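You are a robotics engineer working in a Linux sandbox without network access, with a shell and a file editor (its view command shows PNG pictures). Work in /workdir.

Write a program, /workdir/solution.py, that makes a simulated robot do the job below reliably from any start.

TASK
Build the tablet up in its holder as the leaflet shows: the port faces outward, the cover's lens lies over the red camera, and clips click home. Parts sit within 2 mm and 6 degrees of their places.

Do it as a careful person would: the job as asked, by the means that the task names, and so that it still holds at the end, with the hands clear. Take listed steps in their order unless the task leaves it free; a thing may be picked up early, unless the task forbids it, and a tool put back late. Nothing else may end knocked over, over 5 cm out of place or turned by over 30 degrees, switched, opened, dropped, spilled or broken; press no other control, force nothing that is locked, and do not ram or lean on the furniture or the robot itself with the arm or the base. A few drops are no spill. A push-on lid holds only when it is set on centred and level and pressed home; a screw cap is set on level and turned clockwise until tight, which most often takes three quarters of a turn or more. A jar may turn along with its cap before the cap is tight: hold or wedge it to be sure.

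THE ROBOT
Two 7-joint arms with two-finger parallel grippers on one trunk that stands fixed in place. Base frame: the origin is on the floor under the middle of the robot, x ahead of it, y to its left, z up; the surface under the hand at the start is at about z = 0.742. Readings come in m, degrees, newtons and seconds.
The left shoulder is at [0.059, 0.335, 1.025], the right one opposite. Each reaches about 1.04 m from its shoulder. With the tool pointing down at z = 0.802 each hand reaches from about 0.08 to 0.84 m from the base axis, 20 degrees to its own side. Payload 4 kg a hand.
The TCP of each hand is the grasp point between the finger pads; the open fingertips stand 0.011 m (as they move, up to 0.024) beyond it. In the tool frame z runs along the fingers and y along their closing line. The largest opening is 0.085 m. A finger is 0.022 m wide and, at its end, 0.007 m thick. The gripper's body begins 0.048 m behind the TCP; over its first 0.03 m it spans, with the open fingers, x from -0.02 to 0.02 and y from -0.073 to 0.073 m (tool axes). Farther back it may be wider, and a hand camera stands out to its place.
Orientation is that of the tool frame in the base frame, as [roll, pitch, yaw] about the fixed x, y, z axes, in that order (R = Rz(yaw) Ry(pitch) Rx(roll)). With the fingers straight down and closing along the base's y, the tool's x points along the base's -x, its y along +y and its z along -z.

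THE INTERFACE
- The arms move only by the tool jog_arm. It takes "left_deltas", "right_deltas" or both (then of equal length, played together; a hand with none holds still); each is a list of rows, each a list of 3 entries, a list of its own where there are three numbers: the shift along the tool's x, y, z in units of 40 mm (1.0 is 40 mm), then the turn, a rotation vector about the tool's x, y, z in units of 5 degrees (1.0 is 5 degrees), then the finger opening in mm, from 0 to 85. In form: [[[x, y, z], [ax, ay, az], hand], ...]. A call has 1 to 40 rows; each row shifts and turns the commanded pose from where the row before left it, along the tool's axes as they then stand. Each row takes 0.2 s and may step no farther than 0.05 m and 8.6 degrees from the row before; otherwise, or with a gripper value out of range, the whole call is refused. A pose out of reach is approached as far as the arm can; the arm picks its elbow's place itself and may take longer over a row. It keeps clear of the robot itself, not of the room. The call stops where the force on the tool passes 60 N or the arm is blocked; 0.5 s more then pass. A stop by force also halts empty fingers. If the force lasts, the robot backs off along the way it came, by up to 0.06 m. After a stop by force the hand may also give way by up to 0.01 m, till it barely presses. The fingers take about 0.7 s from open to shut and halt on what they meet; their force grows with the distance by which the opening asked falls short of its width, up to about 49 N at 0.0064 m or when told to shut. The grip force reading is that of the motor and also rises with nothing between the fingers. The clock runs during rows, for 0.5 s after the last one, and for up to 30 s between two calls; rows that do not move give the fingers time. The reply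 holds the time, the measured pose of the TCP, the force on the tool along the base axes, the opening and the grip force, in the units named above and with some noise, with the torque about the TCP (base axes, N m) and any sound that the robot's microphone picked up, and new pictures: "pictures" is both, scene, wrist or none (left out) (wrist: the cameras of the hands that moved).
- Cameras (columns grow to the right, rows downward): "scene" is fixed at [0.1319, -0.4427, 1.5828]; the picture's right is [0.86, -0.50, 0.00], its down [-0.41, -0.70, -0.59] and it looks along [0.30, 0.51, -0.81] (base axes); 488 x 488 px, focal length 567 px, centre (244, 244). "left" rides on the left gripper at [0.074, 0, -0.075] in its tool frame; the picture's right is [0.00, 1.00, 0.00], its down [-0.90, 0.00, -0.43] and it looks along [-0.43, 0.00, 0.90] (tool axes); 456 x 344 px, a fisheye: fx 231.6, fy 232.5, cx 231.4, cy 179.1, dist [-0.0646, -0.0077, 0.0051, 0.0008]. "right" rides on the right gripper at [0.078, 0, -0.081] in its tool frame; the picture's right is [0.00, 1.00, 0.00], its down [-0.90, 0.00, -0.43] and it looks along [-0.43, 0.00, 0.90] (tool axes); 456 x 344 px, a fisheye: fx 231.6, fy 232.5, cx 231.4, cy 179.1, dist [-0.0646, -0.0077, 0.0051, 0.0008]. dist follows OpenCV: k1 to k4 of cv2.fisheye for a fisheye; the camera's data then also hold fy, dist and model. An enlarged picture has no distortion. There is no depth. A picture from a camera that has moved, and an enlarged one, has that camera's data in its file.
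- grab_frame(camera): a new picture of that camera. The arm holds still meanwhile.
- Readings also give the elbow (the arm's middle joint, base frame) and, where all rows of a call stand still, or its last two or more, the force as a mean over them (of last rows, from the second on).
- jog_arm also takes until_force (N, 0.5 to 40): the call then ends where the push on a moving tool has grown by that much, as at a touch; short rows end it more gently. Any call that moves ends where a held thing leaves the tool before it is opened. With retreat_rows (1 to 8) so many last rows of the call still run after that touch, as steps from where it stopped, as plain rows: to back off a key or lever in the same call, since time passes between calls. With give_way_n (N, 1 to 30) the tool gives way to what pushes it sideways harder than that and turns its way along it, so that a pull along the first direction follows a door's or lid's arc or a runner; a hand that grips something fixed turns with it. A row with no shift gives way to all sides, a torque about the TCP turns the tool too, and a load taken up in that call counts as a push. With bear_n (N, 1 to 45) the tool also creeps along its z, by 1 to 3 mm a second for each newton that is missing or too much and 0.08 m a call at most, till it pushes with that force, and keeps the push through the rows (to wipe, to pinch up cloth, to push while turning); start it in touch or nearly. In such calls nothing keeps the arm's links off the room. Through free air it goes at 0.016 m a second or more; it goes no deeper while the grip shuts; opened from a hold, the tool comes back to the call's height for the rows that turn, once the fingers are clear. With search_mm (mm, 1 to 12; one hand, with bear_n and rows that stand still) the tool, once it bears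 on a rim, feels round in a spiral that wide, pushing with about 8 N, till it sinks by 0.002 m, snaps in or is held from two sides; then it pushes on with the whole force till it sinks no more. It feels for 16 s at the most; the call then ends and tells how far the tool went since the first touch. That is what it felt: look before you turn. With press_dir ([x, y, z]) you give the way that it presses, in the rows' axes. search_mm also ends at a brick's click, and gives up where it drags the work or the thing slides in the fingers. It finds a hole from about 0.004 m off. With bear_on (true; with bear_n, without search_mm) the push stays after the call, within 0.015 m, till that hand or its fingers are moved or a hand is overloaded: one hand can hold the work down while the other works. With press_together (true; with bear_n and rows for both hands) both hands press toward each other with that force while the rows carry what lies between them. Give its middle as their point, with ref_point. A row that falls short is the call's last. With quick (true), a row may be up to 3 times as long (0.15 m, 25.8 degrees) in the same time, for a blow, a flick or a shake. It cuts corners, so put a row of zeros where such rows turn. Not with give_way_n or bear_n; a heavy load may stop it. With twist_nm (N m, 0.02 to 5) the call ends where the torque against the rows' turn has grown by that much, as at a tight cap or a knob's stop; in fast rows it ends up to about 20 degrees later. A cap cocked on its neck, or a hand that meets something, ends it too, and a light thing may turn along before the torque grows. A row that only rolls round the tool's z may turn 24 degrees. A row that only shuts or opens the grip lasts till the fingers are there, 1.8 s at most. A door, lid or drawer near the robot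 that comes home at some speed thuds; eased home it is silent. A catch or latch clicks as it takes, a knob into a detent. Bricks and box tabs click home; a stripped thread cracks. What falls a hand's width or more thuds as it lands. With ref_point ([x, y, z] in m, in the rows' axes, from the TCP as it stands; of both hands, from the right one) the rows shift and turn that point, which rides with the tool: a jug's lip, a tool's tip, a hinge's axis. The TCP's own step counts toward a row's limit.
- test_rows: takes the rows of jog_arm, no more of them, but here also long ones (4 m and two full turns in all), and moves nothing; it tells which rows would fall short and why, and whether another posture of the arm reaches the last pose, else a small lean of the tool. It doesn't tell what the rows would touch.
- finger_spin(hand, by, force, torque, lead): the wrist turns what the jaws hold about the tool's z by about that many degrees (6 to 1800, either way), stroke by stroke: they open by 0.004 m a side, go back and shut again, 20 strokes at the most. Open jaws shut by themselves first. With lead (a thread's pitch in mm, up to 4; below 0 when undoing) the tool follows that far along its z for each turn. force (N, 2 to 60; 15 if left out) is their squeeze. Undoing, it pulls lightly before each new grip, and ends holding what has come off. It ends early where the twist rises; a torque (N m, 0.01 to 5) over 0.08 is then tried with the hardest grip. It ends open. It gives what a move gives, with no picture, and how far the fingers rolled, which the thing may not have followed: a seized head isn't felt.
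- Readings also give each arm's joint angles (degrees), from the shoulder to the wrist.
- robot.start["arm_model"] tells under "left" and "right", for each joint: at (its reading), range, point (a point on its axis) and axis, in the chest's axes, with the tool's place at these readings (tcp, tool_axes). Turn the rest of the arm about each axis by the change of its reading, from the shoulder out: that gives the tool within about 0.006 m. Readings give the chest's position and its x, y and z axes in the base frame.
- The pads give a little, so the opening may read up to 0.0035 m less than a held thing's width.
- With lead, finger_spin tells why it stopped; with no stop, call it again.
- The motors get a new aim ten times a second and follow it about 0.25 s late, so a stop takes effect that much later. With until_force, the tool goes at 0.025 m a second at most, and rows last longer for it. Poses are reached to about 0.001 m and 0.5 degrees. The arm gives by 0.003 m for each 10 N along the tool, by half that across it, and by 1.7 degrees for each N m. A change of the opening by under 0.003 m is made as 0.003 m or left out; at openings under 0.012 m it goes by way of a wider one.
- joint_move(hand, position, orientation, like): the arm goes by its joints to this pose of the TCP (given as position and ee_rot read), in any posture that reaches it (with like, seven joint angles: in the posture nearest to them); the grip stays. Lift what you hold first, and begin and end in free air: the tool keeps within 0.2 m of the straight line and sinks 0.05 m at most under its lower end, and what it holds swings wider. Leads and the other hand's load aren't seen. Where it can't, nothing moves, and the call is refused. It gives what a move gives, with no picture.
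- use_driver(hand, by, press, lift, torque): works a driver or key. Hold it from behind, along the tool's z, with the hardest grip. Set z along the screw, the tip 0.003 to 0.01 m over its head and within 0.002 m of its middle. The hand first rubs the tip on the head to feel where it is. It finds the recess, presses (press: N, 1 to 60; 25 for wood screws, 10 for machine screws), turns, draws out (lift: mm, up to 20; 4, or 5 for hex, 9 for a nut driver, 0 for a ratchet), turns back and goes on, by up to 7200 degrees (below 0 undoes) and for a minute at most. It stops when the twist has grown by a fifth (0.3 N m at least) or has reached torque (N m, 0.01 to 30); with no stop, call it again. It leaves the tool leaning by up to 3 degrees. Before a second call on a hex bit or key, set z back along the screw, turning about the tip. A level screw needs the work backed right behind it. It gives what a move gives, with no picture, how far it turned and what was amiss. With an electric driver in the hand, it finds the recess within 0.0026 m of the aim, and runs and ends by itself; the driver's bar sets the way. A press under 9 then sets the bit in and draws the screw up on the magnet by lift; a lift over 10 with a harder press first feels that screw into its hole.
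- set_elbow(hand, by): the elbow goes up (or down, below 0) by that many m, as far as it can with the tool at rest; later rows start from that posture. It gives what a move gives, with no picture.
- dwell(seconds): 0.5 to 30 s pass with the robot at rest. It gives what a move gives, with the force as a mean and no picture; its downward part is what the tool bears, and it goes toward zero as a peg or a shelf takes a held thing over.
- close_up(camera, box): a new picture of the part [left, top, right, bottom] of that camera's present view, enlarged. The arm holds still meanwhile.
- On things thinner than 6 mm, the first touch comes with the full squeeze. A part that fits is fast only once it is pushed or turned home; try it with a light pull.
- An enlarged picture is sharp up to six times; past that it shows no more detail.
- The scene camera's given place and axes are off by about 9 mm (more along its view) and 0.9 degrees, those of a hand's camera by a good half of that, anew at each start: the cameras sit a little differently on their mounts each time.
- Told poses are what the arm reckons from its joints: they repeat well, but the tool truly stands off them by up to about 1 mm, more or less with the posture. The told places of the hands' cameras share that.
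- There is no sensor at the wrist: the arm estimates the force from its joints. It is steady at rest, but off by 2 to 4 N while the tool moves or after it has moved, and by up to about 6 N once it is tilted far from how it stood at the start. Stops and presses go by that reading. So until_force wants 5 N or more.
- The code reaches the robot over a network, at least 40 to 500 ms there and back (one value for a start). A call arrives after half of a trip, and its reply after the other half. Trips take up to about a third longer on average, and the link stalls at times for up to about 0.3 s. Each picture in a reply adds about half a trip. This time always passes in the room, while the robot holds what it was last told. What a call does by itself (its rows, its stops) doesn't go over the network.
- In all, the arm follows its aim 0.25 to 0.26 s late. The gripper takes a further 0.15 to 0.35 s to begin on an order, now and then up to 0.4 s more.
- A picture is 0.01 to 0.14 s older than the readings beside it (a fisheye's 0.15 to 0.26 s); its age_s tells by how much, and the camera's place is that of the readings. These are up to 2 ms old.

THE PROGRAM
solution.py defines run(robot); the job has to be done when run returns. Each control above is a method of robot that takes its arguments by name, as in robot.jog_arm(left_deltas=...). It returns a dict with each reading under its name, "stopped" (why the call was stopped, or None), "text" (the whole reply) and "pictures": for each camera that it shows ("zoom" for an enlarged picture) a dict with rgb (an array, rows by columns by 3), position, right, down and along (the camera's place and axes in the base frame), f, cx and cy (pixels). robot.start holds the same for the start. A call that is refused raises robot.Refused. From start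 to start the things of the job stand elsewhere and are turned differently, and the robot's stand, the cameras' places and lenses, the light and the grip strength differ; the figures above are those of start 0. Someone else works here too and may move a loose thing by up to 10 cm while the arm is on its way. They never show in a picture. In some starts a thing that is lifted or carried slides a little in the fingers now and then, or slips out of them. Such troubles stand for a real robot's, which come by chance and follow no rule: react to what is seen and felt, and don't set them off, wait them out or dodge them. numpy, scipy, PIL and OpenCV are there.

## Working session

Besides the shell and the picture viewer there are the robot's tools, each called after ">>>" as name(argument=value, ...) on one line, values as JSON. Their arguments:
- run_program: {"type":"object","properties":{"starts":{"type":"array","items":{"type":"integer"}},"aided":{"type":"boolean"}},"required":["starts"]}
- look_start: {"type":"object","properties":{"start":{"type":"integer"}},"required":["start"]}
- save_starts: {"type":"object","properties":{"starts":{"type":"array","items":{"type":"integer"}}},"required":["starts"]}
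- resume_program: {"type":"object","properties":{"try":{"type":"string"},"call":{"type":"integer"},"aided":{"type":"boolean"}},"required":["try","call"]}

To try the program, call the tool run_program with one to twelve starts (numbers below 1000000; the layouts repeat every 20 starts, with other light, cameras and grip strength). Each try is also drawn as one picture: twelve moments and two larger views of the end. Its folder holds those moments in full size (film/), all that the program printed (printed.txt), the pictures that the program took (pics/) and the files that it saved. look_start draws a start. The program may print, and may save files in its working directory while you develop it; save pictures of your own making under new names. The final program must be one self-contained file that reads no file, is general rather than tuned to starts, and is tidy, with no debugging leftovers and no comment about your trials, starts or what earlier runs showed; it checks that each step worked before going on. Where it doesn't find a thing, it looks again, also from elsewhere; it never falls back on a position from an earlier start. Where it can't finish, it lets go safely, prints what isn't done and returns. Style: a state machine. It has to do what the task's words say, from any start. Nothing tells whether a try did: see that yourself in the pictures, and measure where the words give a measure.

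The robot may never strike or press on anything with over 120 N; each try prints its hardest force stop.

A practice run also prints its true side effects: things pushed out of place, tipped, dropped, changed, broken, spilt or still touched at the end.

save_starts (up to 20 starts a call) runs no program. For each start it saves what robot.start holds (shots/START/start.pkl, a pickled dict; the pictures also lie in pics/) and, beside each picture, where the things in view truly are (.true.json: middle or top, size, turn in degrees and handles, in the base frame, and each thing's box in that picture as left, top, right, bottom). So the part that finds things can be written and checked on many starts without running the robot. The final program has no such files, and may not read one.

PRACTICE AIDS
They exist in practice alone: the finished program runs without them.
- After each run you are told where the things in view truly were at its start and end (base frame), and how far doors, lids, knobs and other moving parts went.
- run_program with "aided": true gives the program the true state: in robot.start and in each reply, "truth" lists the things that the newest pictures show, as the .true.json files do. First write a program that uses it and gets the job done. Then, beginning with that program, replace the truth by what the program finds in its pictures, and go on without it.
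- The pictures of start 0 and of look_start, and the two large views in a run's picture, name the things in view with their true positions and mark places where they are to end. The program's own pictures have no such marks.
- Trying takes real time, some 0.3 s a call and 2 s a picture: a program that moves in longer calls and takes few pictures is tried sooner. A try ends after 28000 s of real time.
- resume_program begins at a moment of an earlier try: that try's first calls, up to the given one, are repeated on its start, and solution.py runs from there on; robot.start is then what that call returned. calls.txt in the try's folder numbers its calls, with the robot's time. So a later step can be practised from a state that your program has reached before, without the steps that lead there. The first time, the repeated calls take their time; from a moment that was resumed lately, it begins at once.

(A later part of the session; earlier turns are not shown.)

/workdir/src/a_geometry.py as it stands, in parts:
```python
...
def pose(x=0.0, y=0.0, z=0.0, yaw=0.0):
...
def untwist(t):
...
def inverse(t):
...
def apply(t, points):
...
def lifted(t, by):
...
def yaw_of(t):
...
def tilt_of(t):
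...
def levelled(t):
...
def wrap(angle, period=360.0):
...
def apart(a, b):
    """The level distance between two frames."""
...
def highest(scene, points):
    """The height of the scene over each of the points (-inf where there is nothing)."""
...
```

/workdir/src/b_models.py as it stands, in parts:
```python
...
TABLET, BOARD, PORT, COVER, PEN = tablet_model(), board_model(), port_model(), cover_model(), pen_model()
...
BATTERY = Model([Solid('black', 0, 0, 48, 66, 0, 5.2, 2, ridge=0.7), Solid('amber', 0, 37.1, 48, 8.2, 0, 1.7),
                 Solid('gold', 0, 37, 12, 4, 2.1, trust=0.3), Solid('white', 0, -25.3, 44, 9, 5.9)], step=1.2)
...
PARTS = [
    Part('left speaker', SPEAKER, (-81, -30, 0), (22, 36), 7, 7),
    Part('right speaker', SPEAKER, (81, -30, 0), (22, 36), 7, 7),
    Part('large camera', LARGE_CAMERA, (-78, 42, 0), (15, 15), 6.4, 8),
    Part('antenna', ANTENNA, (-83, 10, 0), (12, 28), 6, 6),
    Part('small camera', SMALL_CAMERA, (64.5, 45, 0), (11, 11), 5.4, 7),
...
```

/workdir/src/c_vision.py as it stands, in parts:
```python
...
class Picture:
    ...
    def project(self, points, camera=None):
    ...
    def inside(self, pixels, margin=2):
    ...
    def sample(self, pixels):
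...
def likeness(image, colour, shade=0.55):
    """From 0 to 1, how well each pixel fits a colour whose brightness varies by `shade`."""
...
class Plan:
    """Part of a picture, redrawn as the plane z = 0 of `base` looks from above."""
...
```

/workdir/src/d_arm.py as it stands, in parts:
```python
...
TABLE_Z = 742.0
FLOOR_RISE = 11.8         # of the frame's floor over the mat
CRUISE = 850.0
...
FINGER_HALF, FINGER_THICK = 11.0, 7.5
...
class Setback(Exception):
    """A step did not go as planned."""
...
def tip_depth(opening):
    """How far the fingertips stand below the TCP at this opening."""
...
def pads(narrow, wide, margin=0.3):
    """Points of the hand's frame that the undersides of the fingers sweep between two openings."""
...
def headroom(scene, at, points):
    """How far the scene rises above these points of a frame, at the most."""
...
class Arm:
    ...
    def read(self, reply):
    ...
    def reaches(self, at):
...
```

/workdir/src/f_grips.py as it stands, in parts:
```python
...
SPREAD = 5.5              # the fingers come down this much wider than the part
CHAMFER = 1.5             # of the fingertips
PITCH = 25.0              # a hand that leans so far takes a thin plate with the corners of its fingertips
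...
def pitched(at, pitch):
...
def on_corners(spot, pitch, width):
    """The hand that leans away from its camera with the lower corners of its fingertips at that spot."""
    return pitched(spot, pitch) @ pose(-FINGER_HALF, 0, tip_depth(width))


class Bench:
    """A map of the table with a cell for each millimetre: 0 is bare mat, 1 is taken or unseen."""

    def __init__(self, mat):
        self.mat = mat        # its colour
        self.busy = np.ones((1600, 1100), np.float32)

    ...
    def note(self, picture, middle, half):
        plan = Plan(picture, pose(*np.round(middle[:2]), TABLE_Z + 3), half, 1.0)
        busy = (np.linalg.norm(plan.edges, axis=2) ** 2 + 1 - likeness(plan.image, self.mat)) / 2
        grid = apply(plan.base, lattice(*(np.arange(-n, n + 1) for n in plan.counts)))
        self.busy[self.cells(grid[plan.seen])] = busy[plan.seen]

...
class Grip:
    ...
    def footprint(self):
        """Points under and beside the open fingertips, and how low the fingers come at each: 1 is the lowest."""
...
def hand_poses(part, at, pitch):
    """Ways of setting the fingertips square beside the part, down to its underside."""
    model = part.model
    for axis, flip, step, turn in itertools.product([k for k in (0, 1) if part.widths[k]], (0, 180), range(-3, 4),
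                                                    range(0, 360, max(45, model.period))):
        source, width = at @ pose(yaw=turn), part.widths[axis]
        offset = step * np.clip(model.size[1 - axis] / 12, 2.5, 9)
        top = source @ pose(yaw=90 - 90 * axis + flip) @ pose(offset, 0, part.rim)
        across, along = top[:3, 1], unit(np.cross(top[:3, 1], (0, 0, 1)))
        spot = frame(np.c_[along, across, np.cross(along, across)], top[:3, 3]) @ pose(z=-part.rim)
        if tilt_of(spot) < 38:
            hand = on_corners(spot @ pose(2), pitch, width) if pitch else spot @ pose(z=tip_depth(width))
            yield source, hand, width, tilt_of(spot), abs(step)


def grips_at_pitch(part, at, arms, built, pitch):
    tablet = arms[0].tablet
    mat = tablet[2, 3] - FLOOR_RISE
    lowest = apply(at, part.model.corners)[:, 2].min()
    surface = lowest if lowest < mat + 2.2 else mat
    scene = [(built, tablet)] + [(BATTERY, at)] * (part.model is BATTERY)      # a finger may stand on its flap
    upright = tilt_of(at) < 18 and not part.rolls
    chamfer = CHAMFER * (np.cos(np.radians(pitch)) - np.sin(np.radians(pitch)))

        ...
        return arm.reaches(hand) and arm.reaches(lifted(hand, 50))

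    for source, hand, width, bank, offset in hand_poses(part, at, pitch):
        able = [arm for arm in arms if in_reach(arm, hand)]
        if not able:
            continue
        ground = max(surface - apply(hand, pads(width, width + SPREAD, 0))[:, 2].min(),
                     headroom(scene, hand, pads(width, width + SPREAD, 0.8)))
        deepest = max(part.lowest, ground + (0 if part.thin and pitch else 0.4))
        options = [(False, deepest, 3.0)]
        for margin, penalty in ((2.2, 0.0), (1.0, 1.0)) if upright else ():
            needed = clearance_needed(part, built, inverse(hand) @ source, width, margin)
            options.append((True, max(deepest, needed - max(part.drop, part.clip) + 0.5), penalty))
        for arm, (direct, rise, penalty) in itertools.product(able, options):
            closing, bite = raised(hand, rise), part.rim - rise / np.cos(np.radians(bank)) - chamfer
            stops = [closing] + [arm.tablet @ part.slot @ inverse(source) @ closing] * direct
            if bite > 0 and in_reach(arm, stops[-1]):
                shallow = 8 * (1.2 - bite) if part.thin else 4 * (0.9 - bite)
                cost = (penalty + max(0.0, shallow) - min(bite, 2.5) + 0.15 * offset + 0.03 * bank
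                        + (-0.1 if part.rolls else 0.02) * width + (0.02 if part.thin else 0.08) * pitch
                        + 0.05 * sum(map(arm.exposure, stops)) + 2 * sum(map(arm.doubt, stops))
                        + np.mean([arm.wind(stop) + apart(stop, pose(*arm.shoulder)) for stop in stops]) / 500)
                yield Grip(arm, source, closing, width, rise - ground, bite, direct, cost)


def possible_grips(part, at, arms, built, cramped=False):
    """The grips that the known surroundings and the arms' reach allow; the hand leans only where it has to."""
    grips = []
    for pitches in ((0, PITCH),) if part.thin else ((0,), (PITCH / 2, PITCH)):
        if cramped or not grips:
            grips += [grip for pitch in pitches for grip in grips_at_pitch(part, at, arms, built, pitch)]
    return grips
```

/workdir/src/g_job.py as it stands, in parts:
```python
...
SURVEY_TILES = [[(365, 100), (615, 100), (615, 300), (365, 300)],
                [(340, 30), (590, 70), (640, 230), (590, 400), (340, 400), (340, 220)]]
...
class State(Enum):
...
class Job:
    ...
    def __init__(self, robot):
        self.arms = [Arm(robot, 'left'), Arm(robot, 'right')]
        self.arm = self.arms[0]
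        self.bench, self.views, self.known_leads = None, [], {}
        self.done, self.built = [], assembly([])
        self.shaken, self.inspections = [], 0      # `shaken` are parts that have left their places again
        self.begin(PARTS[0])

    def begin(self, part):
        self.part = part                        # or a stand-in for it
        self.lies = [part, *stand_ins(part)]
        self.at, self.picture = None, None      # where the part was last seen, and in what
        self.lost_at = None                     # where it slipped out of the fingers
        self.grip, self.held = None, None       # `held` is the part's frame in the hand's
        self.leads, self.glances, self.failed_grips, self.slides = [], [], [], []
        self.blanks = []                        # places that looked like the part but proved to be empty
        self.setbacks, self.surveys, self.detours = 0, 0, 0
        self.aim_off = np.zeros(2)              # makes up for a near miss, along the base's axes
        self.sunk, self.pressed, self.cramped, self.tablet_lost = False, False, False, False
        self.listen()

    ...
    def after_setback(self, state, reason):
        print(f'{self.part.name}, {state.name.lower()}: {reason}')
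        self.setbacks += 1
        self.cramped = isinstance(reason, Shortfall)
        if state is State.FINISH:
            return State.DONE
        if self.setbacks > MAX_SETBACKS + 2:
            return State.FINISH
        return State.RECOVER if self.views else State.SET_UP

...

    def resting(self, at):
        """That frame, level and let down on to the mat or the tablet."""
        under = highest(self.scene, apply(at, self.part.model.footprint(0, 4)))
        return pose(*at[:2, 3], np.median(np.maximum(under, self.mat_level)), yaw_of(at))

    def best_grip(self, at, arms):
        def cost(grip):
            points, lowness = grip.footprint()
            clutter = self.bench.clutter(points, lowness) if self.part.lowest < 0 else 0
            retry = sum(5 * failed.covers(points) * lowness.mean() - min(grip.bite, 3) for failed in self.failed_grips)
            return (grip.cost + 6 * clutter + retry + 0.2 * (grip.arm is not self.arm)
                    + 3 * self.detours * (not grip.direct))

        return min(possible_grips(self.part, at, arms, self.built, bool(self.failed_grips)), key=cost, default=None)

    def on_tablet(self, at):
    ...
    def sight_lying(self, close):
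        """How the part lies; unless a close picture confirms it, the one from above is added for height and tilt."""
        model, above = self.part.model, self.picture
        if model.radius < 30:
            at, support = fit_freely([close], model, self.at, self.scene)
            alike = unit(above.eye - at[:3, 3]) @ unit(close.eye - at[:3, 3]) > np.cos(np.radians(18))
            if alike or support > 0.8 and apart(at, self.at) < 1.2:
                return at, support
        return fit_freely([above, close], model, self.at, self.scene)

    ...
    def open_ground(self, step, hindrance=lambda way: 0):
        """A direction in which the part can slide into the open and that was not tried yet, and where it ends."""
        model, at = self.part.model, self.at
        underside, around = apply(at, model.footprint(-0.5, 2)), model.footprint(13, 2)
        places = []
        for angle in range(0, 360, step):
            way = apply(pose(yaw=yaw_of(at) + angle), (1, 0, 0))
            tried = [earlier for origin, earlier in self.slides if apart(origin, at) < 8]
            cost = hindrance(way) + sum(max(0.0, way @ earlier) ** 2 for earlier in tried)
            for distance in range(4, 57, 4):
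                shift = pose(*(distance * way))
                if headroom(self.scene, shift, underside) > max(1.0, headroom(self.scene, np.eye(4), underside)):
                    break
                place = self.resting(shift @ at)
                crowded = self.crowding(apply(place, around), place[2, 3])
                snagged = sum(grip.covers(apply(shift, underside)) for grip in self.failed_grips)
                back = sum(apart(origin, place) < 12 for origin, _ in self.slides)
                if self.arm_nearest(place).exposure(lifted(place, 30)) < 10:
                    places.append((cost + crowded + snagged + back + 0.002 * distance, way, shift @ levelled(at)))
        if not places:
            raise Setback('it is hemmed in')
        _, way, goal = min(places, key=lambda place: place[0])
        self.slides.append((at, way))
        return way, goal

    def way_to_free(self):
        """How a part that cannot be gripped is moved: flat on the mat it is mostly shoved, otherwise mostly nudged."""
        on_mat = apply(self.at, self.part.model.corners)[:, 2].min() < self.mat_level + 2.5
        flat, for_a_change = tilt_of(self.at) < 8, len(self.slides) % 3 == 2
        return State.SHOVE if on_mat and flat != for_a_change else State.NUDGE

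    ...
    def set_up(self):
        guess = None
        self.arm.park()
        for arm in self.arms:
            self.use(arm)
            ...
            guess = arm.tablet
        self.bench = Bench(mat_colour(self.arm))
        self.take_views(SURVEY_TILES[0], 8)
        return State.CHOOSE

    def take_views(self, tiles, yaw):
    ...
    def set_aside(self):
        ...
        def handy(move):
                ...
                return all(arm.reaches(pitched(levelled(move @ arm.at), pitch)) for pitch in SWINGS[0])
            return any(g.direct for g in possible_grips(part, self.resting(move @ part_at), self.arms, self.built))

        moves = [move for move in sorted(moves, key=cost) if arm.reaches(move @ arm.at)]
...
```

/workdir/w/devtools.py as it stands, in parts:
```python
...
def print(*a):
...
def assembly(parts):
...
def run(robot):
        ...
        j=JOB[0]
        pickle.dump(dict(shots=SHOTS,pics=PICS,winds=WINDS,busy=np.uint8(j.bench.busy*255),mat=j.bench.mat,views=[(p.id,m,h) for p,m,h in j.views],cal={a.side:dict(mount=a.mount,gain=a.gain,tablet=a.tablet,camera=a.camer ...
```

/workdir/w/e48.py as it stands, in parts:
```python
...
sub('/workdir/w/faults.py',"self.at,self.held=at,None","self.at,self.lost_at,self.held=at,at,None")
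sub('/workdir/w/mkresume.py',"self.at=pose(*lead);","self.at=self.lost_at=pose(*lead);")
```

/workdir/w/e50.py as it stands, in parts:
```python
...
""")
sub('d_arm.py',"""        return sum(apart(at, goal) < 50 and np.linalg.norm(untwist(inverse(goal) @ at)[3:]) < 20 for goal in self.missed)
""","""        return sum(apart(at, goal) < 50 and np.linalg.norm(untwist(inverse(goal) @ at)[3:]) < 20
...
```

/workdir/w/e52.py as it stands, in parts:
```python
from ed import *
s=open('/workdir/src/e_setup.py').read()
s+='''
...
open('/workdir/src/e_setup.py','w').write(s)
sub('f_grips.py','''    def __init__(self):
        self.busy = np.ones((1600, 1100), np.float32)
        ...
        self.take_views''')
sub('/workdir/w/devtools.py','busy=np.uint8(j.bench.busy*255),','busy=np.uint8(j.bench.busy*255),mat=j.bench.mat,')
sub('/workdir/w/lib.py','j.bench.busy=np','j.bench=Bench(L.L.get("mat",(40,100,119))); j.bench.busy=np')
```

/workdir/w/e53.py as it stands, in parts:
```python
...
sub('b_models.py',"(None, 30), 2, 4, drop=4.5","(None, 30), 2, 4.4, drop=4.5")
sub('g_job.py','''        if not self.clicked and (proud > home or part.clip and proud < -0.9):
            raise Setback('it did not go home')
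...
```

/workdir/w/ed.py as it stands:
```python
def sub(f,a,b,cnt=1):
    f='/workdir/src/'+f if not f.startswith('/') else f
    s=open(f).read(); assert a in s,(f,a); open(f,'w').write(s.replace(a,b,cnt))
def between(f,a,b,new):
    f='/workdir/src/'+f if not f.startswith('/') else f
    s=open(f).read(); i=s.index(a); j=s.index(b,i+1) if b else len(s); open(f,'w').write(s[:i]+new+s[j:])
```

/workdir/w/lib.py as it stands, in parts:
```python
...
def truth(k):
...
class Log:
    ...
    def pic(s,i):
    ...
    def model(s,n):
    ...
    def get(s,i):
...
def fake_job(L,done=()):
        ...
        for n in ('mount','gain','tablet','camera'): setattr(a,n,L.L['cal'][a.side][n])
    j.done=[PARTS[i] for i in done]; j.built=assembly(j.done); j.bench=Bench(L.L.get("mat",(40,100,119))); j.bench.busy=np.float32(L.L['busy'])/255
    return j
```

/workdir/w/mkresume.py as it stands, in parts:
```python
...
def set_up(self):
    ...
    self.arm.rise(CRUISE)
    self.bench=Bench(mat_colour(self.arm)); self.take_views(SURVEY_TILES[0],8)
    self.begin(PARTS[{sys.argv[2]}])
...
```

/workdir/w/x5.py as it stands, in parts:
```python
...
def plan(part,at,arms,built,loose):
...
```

View /workdir/w/a.png

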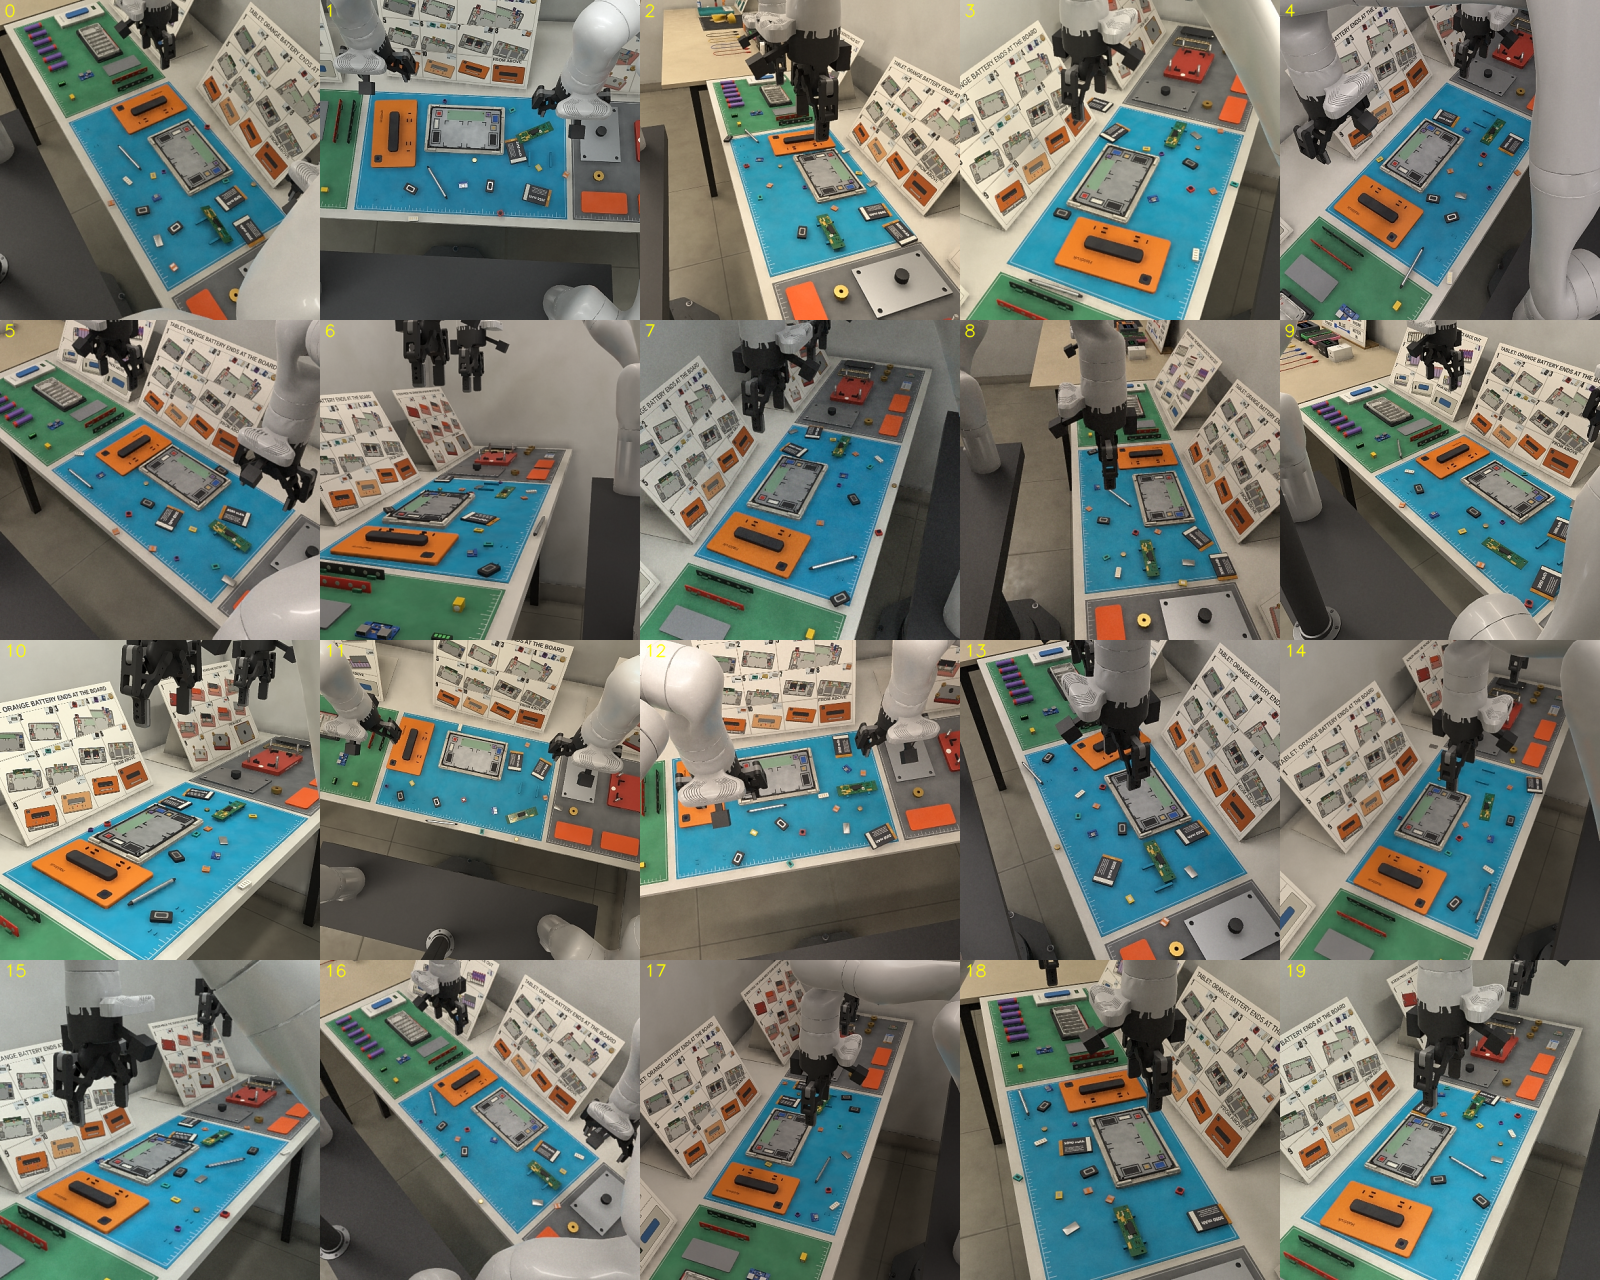

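```bash
cd /workdir/w; cat > e54.py <<'E'
from ed import *
sub('d_arm.py','''FLOOR_RISE = 11.8 ''','''MAT_THICK = 2.0
FLOOR_RISE = 11.8 ''')
s=open('/workdir/src/e_setup.py').read()
s+='''

class Mat:
    """The outline of the work mat. It lies in a row with others; before and behind that row the table is bare."""

    def __init__(self, colour, pictures, tablet):
        plans = [Plan(picture, tablet @ pose(z=-FLOOR_RISE), (450, 350), 1.0) for picture in pictures]
        mask = np.uint8(np.max([likeness(plan.image, colour) * plan.seen for plan in plans], 0) > 0.5)
        for operation, size in ((cv2.MORPH_CLOSE, 5), (cv2.MORPH_OPEN, 25)):
            mask = cv2.morphologyEx(mask, operation, np.ones((size, size), np.uint8))
        if not mask.any():
            raise Setback('the mat was not found')
        outline = max(cv2.findContours(mask, cv2.RETR_EXTERNAL, cv2.CHAIN_APPROX_SIMPLE)[0], key=cv2.contourArea)
        middle, size, angle = cv2.minAreaRect(outline)
        self.at = plans[0].base @ pose(*(middle - plans[0].counts), 0, angle + 90 * (size[0] < size[1]))
        self.half = np.sort(size)[::-1] / 2 + 0.5

    def inset(self, points):
        """How far each point lies inside the outline."""
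        return (self.half - abs(apply(inverse(self.at), points)[..., :2])).min(-1)

    def dip(self, points, margin=0.0):
        """How far the ground lies under the mat's level at each point."""
        return MAT_THICK * (abs(apply(inverse(self.at), points)[..., 1]) > self.half[1] + margin)
'''
open('/workdir/src/e_setup.py','w').write(s)
E
python3 e54.py; cat > t67.py <<'E'
from lib import *
for d in sorted(glob.glob('/workdir/runs/0[34]*/log.pkl')):
    run=d.split('/')[-2]; L=Log(run)
    if not L.L['views']: continue
    P=[L.pic(v[0]) for v in L.L['views']]; T=L.L['cal']['left']['tablet']
    pts,n=TABLET.box.outline(3); ar=apply(T,np.c_[pts+20*n,np.full(len(pts),-FLOOR_RISE)])
    col=L.L.get('mat')
    if col is None:
        col=np.median(np.concatenate([p.sample(p.project(ar[None]))[0][p.inside(p.project(ar))] for p in P]),0)
    t=time.process_time(); m=Mat(col,P,T); r=inverse(T)@m.at
    print(run,len(P),col,'rel',r[:2,3],'yaw %.2f'%wrap(yaw_of(m.at),90),2*m.half,'near %.1f far %.1f'%(m.at[0,3]-m.half[1],m.at[0,3]+m.half[1]),'%.1fs'%(time.process_time()-t))
E
python3 t67.py
```

```text
030_start17 12 [ 36.22 107.47 134.93] rel [  0. -68.] yaw 0.02 [579. 353.] near 375.5 far 728.5 1.5s
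031_start101 8 [ 40.45 116.76 143.15] rel [  0.5 -67.5] yaw 0.17 [580. 354.] near 275.8 far 629.8 0.9s
031_start104 8 [ 38.55 110.97 139.56] rel [  0.  -67.5] yaw 0.15 [579. 354.] near 274.7 far 628.7 0.9s
031_start112 8 [ 37.12 110.53 139.31] rel [  0.5 -67.5] yaw 0.01 [578. 354.] near 376.0 far 730.0 0.9s
031_start117 8 [ 36.89 115.87 144.55] rel [  0.  -67.5] yaw -0.07 [579. 354.] near 375.7 far 729.7 0.9s
031_start118 8 [ 37.31 112.89 139.4 ] rel [  0.5 -67.5] yaw -0.05 [578. 354.] near 325.9 far 679.9 0.9s
031_start119 8 [ 38.59 116.02 144.48] rel [  1.  -68.5] yaw 0.11 [579. 354.] near 324.4 far 678.4 0.9s
032_start101 8 [ 42.4  121.93 150.18] rel [  0.  -67.5] yaw 0.12 [579. 354.] near 275.9 far 629.9 1.0s
033_start104 8 [ 38.35 113.4  142.96] rel [  0.5 -67.5] yaw 0.01 [578. 354.] near 274.9 far 628.9 1.0s
034_start113 8 [ 39.1  111.95 138.26] rel [ -0.   -68.12] yaw 0.05 [577.87 354.14] near 324.1 far 678.2 1.0s
034_start114 8 [ 38.89 118.26 145.8 ] rel [ -0.5 -67.5] yaw -0.07 [578. 354.] near 325.5 far 679.5 1.0s
034_start115 8 [ 38.31 115.39 145.52] rel [  1.  -66.5] yaw 0.10 [581. 356.] near 374.7 far 730.7 1.0s
036_start4 8 [ 41.32 115.53 143.73] rel [  1.  -67.5] yaw 0.05 [579. 354.] near 275.4 far 629.4 1.0s
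036_start9 8 [ 36.59 108.8  137.09] rel [ -0.5 -67.5] yaw 0.03 [578. 354.] near 275.1 far 629.1 1.0s
037_start11 8 [ 41.31 117.89 147.41] rel [  0.29 -68.24] yaw -0.08 [579.14 354.77] near 324.6 far 679.4 1.0s
037_start2 8 [ 41.94 118.43 145.94] rel [ -0.5 -69. ] yaw -0.03 [578. 353.] near 374.2 far 727.2 1.0s
037_start7 8 [ 37.11 111.43 141.96] rel [  0.5 -68. ] yaw 0.06 [580. 355.] near 274.8 far 629.8 0.9s
038_start10 8 [ 39.15 110.69 136.7 ] rel [ -0.5 -67.5] yaw -0.04 [578. 354.] near 375.8 far 729.8 1.1s
038_start3 12 [ 40.16 112.19 138.46] rel [  0.5 -67.5] yaw 0.03 [580. 354.] near 275.6 far 629.6 1.5s
038_start6 8 [ 39.73 115.64 146.34] rel [ -0.5 -67.5] yaw -0.00 [578. 354.] near 275.6 far 629.6 0.9s
039_start10 8 [ 42.35 112.14 136.88] rel [ -0.35 -66.59] yaw 0.14 [579.32 354.65] near 376.0 far 730.6 1.0s
039_start15 8 [ 38.27 112.51 139.16] rel [ -0. -69.] yaw 0.11 [579. 353.] near 375.1 far 728.1 1.0s
039_start3 8 [ 40.63 111.94 137.85] rel [  0.  -67.5] yaw 0.11 [579. 354.] near 275.2 far 629.2 1.0s
039_start6 12 [ 40.34 119.04 150.4 ] rel [ -0.5 -67. ] yaw 0.01 [580. 355.] near 275.1 far 630.1 1.5s
040_start6 12 [ 40.71 121.31 152.99] rel [ -0.5 -67. ] yaw 0.01 [580. 355.] near 275.1 far 630.1 1.5s
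041_start6 12 [ 39.11 116.12 146.54] rel [ -0.5 -67. ] yaw 0.01 [580. 355.] near 275.1 far 630.1 1.6s
042_start6 8 [ 40.52 119.94 151.86] rel [ -0.63 -67.33] yaw 0.21 [579.19 354.88] near 275.4 far 630.3 1.0s
043_start6 8 [ 39.54 116.71 147.54] rel [ -0.5 -67.5] yaw 0.07 [578. 354.] near 275.3 far 629.3 1.0s
044_start300 8 [ 36.89 112.59 143.04] rel [  0.5 -68. ] yaw -0.08 [578. 353.] near 275.4 far 628.4 1.0s
044_start302 8 [ 37.72 108.28 134.2 ] rel [ -0.5 -68. ] yaw 0.07 [578. 353.] near 375.8 far 728.8 1.0s
044_start305 8 [ 38.36 107.87 133.35] rel [  0.5 -68.5] yaw 0.07 [580. 354.] near 374.7 far 728.7 1.0s
044_start308 8 [ 38.35 110.7  136.93] rel [  1.  -68.5] yaw -0.02 [579. 354.] near 376.0 far 730.0 1.0s
044_start312 8 [ 35.67 106.79 133.86] rel [  1.  -67.5] yaw -0.08 [579. 354.] near 375.6 far 729.6 1.0s
044_start317 8 [ 37.34 110.45 138.33] rel [ -0. -68.] yaw 0.14 [581. 355.] near 375.5 far 730.5 1.0s
045_start303 8 [ 43.2  122.56 151.22] rel [  0. -68.] yaw 0.07 [579. 355.] near 275.1 far 630.1 1.0s
045_start304 8 [ 40.   114.46 141.75] rel [ -0.  -67.5] yaw -0.06 [579. 354.] near 276.2 far 630.2 1.0s
045_start307 12 [ 35.56 111.52 138.35] rel [  0.  -67.5] yaw 0.08 [579. 354.] near 275.4 far 629.4 1.5s
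045_start309 8 [ 38.72 114.54 141.9 ] rel [  0.5 -68.5] yaw 0.07 [578. 354.] near 274.7 far 628.7 1.0s
045_start310 8 [ 45.69 114.41 140.43] rel [  1. -69.] yaw -0.21 [581. 353.] near 374.6 far 727.6 1.0s
045_start311 12 [ 35.35 102.61 128.05] rel [  0.5 -67.5] yaw -0.19 [580. 354.] near 325.5 far 679.5 1.6s
```

```bash
cd /workdir/w; cat > e55.py <<'E'
from ed import *
between('e_setup.py','        self.at = plans[0].base @ pose(','    def inset(','''        at = plans[0].base @ pose(*(middle - plans[0].counts), 0, angle + 90 * (size[0] < size[1]))
        self.at = at @ pose(yaw=180 * (at[0, 1] < 0))      # its y points away from the robot
        self.half = np.sort(size)[::-1] / 2 + 0.5

''')
between('e_setup.py','    def inset(',None,'''    def dip(self, points, margin=0.0):
        """How far the ground lies under the mat's level at each point."""
        return MAT_THICK * (abs(apply(inverse(self.at), points)[..., 1]) > self.half[1] + margin)

    def is_even(self, points):
        """Whether the points lie all on the mat or all on the bare table."""
        return (abs(apply(inverse(self.at), points)[:, :2]) < self.half - 1).all() or self.dip(points, 1).all()

    def overhang(self, points):
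        """How far the points reach past the mat towards the table's front edge."""
        return max(0.0, -apply(inverse(self.at), points)[:, 1].min() - self.half[1])
''')
sub('f_grips.py','''    def __init__(self, mat):
        self.mat = mat        # its colour
''','''    def __init__(self, colour):
        self.colour = colour      # of the mat
''')
sub('f_grips.py','likeness(plan.image, self.mat)','likeness(plan.image, self.colour)')
sub('f_grips.py','''    """The hand that leans away from its camera with the lower corners of its fingertips at that spot."""
    return pitched(spot, pitch) @ pose(-FINGER_HALF, 0, tip_depth(width))
''','''    """The hand that leans away from its camera with the lower corners of its fingertips at that spot."""
    return pitched(spot, pitch) @ pose(-FINGER_HALF * np.sign(pitch), 0, tip_depth(width))
''')
sub('f_grips.py','''            hand = on_corners(spot @ pose(2), pitch, width) if pitch else spot @ pose(z=tip_depth(width))
            yield source, hand, width, tilt_of(spot), abs(step)
''','''            yield source, on_corners(spot @ pose(2 * np.sign(pitch)), pitch, width), width, tilt_of(spot), abs(step)
''')
between('f_grips.py','def grips_at_pitch(','        deepest = max(','''def grips_at_pitch(part, at, arms, built, mat, pitch):
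    tablet = arms[0].tablet
    level, lowest = tablet[2, 3] - FLOOR_RISE, apply(at, part.model.corners)[:, 2].min()
    surface, dip = (lowest, mat.dip(at[:3, 3])) if lowest < level + 2.2 else (level, 0.0)
    scene = [(built, tablet)] + [(BATTERY, at)] * (part.model is BATTERY)      # a finger may stand on its flap
    upright, lean = tilt_of(at) < 18 and not part.rolls and pitch >= 0, abs(pitch)
    chamfer = CHAMFER * (np.cos(np.radians(lean)) - np.sin(np.radians(lean)))

    def in_reach(arm, hand):
        return arm.reaches(hand) and arm.reaches(lifted(hand, 50))

    for source, hand, width, bank, offset in hand_poses(part, at, pitch):
        able = [arm for arm in arms if in_reach(arm, hand)]
        if not able:
            continue
        tips = apply(hand, pads(width, width + SPREAD, 0))
        surely, maybe = ((surface + np.maximum(0, dip - mat.dip(tips, margin)) - tips[:, 2]).max()
                         for margin in (-1.2, 1.2))
        ground = max(maybe, headroom(scene, hand, pads(width, width + SPREAD, 0.8)))
''')
sub('f_grips.py','(1.0, 1.0)) if upright else ():','(1.0, 1.0)) if upright and maybe - surely < 0.6 else ():')
sub('f_grips.py','(0.02 if part.thin else 0.08) * pitch','(0.02 if part.thin else 0.08) * lean')
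between('f_grips.py','def possible_grips(',None,'''def possible_grips(part, at, arms, built, mat, cramped=False):
    """The grips that the known surroundings and the arms' reach allow; the hand leans only where it has to."""
    grips = []
    for pitches in ((0, PITCH),) if part.thin else ((0,), (PITCH / 2, PITCH)):
        if cramped or mat.dip(at[:3, 3]) or not grips:
            grips += [grip for pitch in pitches for grip in grips_at_pitch(part, at, arms, built, mat, pitch)]
    return grips or list(grips_at_pitch(part, at, arms, built, mat, -PITCH))
''')
sub('g_job.py','self.bench, self.views, self.known_leads = None, [], {}','self.bench, self.mat, self.views, self.known_leads = None, None, [], {}')
sub('g_job.py','return State.RECOVER if self.views else State.SET_UP','return State.RECOVER if self.mat else State.SET_UP')
sub('g_job.py','''        self.take_views(SURVEY_TILES[0], 8)
''','''        self.take_views(SURVEY_TILES[0], 8)
        self.mat = Mat(self.bench.colour, [picture for picture, _, _ in self.views], self.arm.tablet)
''')
between('g_job.py','    def resting(','    def best_grip(','''    def resting(self, at):
        """That frame, level and let down on to the mat, the table or the tablet."""
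        under = highest(self.scene, apply(at, self.part.model.footprint(0, 4)))
        return pose(*at[:2, 3], np.median(np.maximum(under, self.mat_level - self.mat.dip(at[:3, 3]))), yaw_of(at))

''')
sub('g_job.py','''        return min(possible_grips(self.part, at, arms, self.built, bool(self.failed_grips)), key=cost, default=None)
''','''        grips = possible_grips(self.part, at, arms, self.built, self.mat, bool(self.failed_grips))
        return min(grips, key=cost, default=None)
''')
sub('g_job.py','''            if alike or support > 0.8 and apart(at, self.at) < 1.2:
''','''            if alike or support > 0.8 and apart(at, self.at) < 1.2 and self.mat.is_even(apply(at, model.corners)):
''')
sub('g_job.py','''            return any(g.direct for g in possible_grips(part, self.resting(move @ part_at), self.arms, self.built))
''','''            grips = possible_grips(part, self.resting(move @ part_at), self.arms, self.built, self.mat)
            return any(grip.direct for grip in grips)
''')
sub('g_job.py','''                shift = pose(*(distance * way))
''','''                shift = pose(*(distance * way))
                if self.mat.overhang(apply(shift, underside)) > self.mat.overhang(underside):
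                    break
''')
sub('g_job.py','''        flat, for_a_change = tilt_of(self.at) < 8, len(self.slides) % 3 == 2
''','''        flat, for_a_change = tilt_of(self.at) < 8, self.freeings % 3 == 2
        self.freeings, self.failed_grips = self.freeings + 1, self.failed_grips[1:]
''')
sub('g_job.py','self.setbacks, self.surveys, self.detours = 0, 0, 0','self.setbacks, self.surveys, self.detours, self.freeings = 0, 0, 0, 0')
sub('/workdir/w/devtools.py','mat=j.bench.mat,','mat=j.bench.colour,')
sub('/workdir/w/mkresume.py','self.take_views(SURVEY_TILES[0],8)','self.take_views(SURVEY_TILES[0],8); self.mat=Mat(self.bench.colour,[v[0] for v in self.views],self.arm.tablet)')
E
python3 e55.py; grep -n 'on_corners' ../src/*.py | cut -c1-160; cat > t68.py <<'E'
from lib import *
import sys
def job(run):
    L=Log(run); j=fake_job(L)
    P=[L.pic(v[0]) for v in L.L['views']]; T=L.L['cal']['left']['tablet']
    pts,n=TABLET.box.outline(3); ar=apply(T,np.c_[pts+20*n,np.full(len(pts),-FLOOR_RISE)])
    col=np.median(np.concatenate([p.sample(p.project(ar[None]))[0][p.inside(p.project(ar))] for p in P]),0)
    j.mat=Mat(col,P,T); j.bench=Bench(col)
    for v in L.L['views']: j.bench.note(L.pic(v[0]),v[1],v[2])
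    return j
runs={0:'044_start300',1:'031_start101',2:'044_start302',3:'045_start303',4:'045_start304',5:'044_start305',7:'037_start7',8:'044_start308',9:'045_start309',10:'045_start310',11:'037_start11',12:'044_start312',13:'034_start113',14:'034_start114',15:'034_start115',18:'031_start118'}
if __name__=='__main__':
  for k,r in runs.items():
    j=job(r)
    for n,at,tilt in truth(k):
        if at[2,3]<741.4:
            m=globals()[n]; i=next(i for i,p in enumerate(PARTS) if p.model is m)
            j.done=PARTS[:i]; j.built=assembly(j.done); j.begin(PARTS[i]); a=j.resting(at)
            t=time.process_time(); g=j.best_grip(a,j.arms); t=time.process_time()-t
            s='%d %s (%.0f,%.0f) yaw %.0f t%.0f z %.1f even %d: '%(k,n,*at[:2,3],yaw_of(at),tilt,a[2,3],j.mat.is_even(apply(a,m.corners)))
            if g is None: print(s,'NONE'); continue
            tips=apply(g.hand,pads(g.width,g.width+SPREAD,0)); low=tips[tips[:,2]<tips[:,2].min()+1.5]
            print(s,g.arm.side,'yaw %.0f pitch %.0f w %.0f room %.1f bite %.1f'%(yaw_of(g.hand),tilt_of(g.hand),g.width,g.room,g.bite),g.direct,'tips z %.1f'%tips[:,2].min(),'on mat %.2f'%np.mean(j.mat.dip(low)==0),'%.1fs'%t)
  j=job('045_start304'); j.done=PARTS[:3]; j.built=assembly(j.done); j.begin(PARTS[3])
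  for y in range(-20,100,10):
    g=j.best_grip(j.resting(pose(264.6,356,742,y)),j.arms); print(y,g and (g.arm.side,round(yaw_of(g.hand)),untwist(inverse(levelled(g.hand))@g.hand)[4].round(),g.width,round(g.bite,1),g.direct))
E
sed -i 's/j.bench=Bench(L.L.get("mat",(40,100,119)))/j.bench=Bench(L.L.get("mat",(38,112,140)))/' lib.py; python3 t68.py
```

```text
../src/f_grips.py:26:def on_corners(spot, pitch, width):
../src/f_grips.py:97:            yield source, on_corners(spot @ pose(2 * np.sign(pitch)), pitch, width), width, tilt_of(spot), abs(step)
../src/g_job.py:560:            hand = on_corners(edge @ pose(inset, 0, 0.6), start, width)
0 BRIDGE (265,16) yaw 77 t0 z 740.7 even 0:  left yaw -13 pitch 25 w 14 room 0.4 bite 2.9 True tips z 741.1 on mat 0.00 2.8s
1 ANTENNA (258,65) yaw 3 t0 z 740.0 even 1:  left yaw 93 pitch 13 w 12 room 2.9 bite 1.7 True tips z 743.1 on mat 0.00 1.2s
1 SHIELD (670,-373) yaw -72 t0 z 740.0 even 1:  right yaw -162 pitch 25 w 30 room 0.9 bite 2.9 True tips z 740.8 on mat 0.00 2.2s
2 SPEAKER (372,280) yaw 149 t9 z 739.9 even 0:  left yaw 59 pitch 0 w 22 room 0.7 bite 2.8 True tips z 742.6 on mat 0.50 1.2s
3 BATTERY (688,-230) yaw -96 t0 z 739.8 even 1:  right yaw -6 pitch 0 w 48 room 2.1 bite 2.4 True tips z 741.9 on mat 0.00 1.3s
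3 MODEM (262,-56) yaw -10 t0 z 739.8 even 1:  right yaw -10 pitch 25 w 13 room 1.9 bite 1.8 True tips z 741.7 on mat 0.00 1.8s
4 ANTENNA (263,348) yaw -152 t0 z 740.4 even 1:  left yaw -62 pitch 25 w 12 room 1.6 bite 1.6 True tips z 744.0 on mat 0.09 0.4s
4 BRIDGE (265,-2) yaw -109 t0 z 740.4 even 0:  left yaw -19 pitch 25 w 14 room 0.4 bite 2.9 True tips z 740.8 on mat 0.00 2.9s
5 BRIDGE (359,86) yaw 160 t0 z 739.8 even 1:  left yaw 70 pitch 25 w 14 room 0.4 bite 2.9 True tips z 740.2 on mat 0.00 2.5s
7 MOTOR (261,-5) yaw 68 t0 z 740.0 even 1:  left yaw 68 pitch 13 w 13 room 1.2 bite 1.7 True tips z 743.1 on mat 0.07 8.7s
7 LARGE_CAMERA (263,174) yaw -56 t0 z 740.0 even 1:  left yaw 34 pitch 13 w 15 room 2.6 bite 2.7 True tips z 742.5 on mat 0.00 1.6s
8 READER (605,-203) yaw 165 t10 z 742.7 even 0:  right yaw -15 pitch 0 w 13 room 0.4 bite 2.6 False tips z 743.1 on mat 1.00 0.9s
9 BRIDGE (266,176) yaw 123 t6 z 740.1 even 0:  left yaw 33 pitch 25 w 14 room 0.4 bite 2.9 True tips z 740.5 on mat 0.00 1.2s
10 ANTENNA (361,-22) yaw 173 t0 z 739.5 even 1:  left yaw 83 pitch 13 w 12 room 1.2 bite 1.7 True tips z 742.7 on mat 0.13 2.3s
11 MOTOR (312,-167) yaw 24 t0 z 739.8 even 1:  right yaw 24 pitch 13 w 13 room 3.2 bite 1.7 True tips z 742.9 on mat 0.00 6.4s
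11 MODEM (313,-49) yaw 3 t0 z 739.8 even 1:  left yaw 3 pitch 25 w 13 room 1.9 bite 1.8 True tips z 741.7 on mat 0.00 2.8s
12 MODEM (365,90) yaw -150 t6 z 740.2 even 0:  left yaw 30 pitch 12 w 13 room 1.5 bite 1.9 True tips z 741.6 on mat 0.00 2.7s
13 MOTOR (312,-60) yaw -172 t0 z 740.0 even 1:  right yaw 8 pitch 25 w 13 room 3.6 bite 1.6 True tips z 743.6 on mat 0.00 9.4s
14 SHIELD (712,-301) yaw -177 t0 z 740.2 even 1:  right yaw -177 pitch 25 w 17 room 0.9 bite 2.8 True tips z 741.1 on mat 0.00 2.2s
15 ANTENNA (361,-277) yaw -19 t0 z 739.0 even 1:  right yaw -109 pitch 13 w 12 room 1.2 bite 1.7 True tips z 742.2 on mat 0.09 1.5s
15 LARGE_CAMERA (365,49) yaw -2 t0 z 739.0 even 1:  left yaw -2 pitch 25 w 15 room 3.0 bite 2.6 True tips z 742.1 on mat 0.00 4.3s
18 MODEM (312,22) yaw -50 t0 z 739.8 even 1:  left yaw 40 pitch 13 w 18 room 1.5 bite 1.9 True tips z 741.3 on mat 0.00 2.6s
-20 ('left', 70, np.float64(25.0), 12, np.float64(1.6), True)
-10 ('left', 80, np.float64(25.0), 12, np.float64(1.6), True)
0 ('left', 90, np.float64(25.0), 12, np.float64(1.6), True)
10 ('left', 10, np.float64(12.0), 28, np.float64(4.5), False)
20 ('left', -70, np.float64(25.0), 12, np.float64(1.6), True)
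30 ('left', -60, np.float64(25.0), 12, np.float64(1.6), True)
40 ('left', -50, np.float64(25.0), 12, np.float64(1.6), True)
50 ('left', 50, np.float64(25.0), 28, np.float64(2.9), False)
60 ('left', 60, np.float64(25.0), 28, np.float64(2.9), False)
70 ('left', 70, np.float64(25.0), 28, np.float64(2.9), False)
80 ('left', 80, np.float64(25.0), 28, np.float64(2.9), False)
90 ('left', 90, np.float64(25.0), 28, np.float64(2.9), False)
```

```bash
cd /workdir && ls src w | head -150 && wc -l src/*.py && awk 'length>120 {print FILENAME": "FNR}' src/*.py; cat w/mk.sh; cat w/s.sh
```

```text
src:
a_geometry.py
b_models.py
c_vision.py
d_arm.py
e_setup.py
f_grips.py
g_job.py

w:
a.png
a1.png
b.png
base.py
c.png
c.sh
cal0.pkl
cal0.py
cal0r.pkl
cal1.py
cal18.pkl
cal2.py
cal3.py
cal4.py
cals.pkl
col.py
dev.py
devtools.py
dims.py
dropdata.py
drops.py
e1.py
e2.py
e3.py
e4.py
e40.py
e41.py
e42.py
e43.py
e44.py
e45.py
e46.py
e47.py
e48.py
e49.py
e5.py
e50.py
e51.py
e52.py
e53.py
e54.py
e55.py
e6.py
ed.py
emb.py
exp.py
faults.py
hist.py
lib.py
m0.png
m12.png
m16.png
m4.png
m8.png
mk.sh
mkresume.py
mont.py
new.txt
o1.py
o1.txt
o2.py
o2.txt
o3.py
old.txt
p.sh
resume.py
rolltest.py
s.sh
sh.py
sol_dev.py
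src_020
src_bak028
src_bak034
src_bak038
src_bak043
src_old
stop.py
sv.py
t1.py
t10.py
t11.py
t12.py
t13.py
t14.py
t15.py
t16.py
t17.py
t18.py
t19.py
t2.py
t20.py
t21.py
t3.py
t30.py
t31.py
t32.py
t33.py
t34.py
t4.py
t40.py
t41.py
t42.py
t5.py
t50.py
t51.py
t52.py
t53.py
t54.py
t55.py
t56.py
t56.txt
t57.py
t58.py
t59.py
t6.py
t60.py
t61.py
t62.py
t63.pkl
t63.py
t64.py
t65.py
t66.py
t67.py
t68.py
t7.py
t8.py
t9.py
tablets.pkl
truth.txt
tune.py
v.py
x1.py
x2.py
x3.py
x4.py
x5.py
x6.py
x7.py
x8.py
  200 src/a_geometry.py
  177 src/b_models.py
  300 src/c_vision.py
  236 src/d_arm.py
  103 src/e_setup.py
  142 src/f_grips.py
  728 src/g_job.py
 1886 total
#!/bin/bash
cd /workdir; cat src/[a-z]_*.py $@ > solution.py; python3 -m pyflakes solution.py 2>/dev/null; python3 -c "import ast;ast.parse(open('/workdir/solution.py').read())"
#!/bin/bash
# s.sh RUN: setbacks, stops, snaps
for d in /workdir/runs/$1*/; do echo "== $d"; grep -E "^[a-z].*(, [a-z_]+: |: no|: not)|STOP|out of reach|^Not done|^The tablet|SURVEY|NUDGE|^SHOVE|^ROLL|^true|GAVE UP|Traceback|Error|thud" $d/dev.txt | cut -c1-${2:-150} | uniq -c | head -${3:-40}; echo "snaps: $(grep -c 'heard: snap' $d/dev.txt)"; done
```

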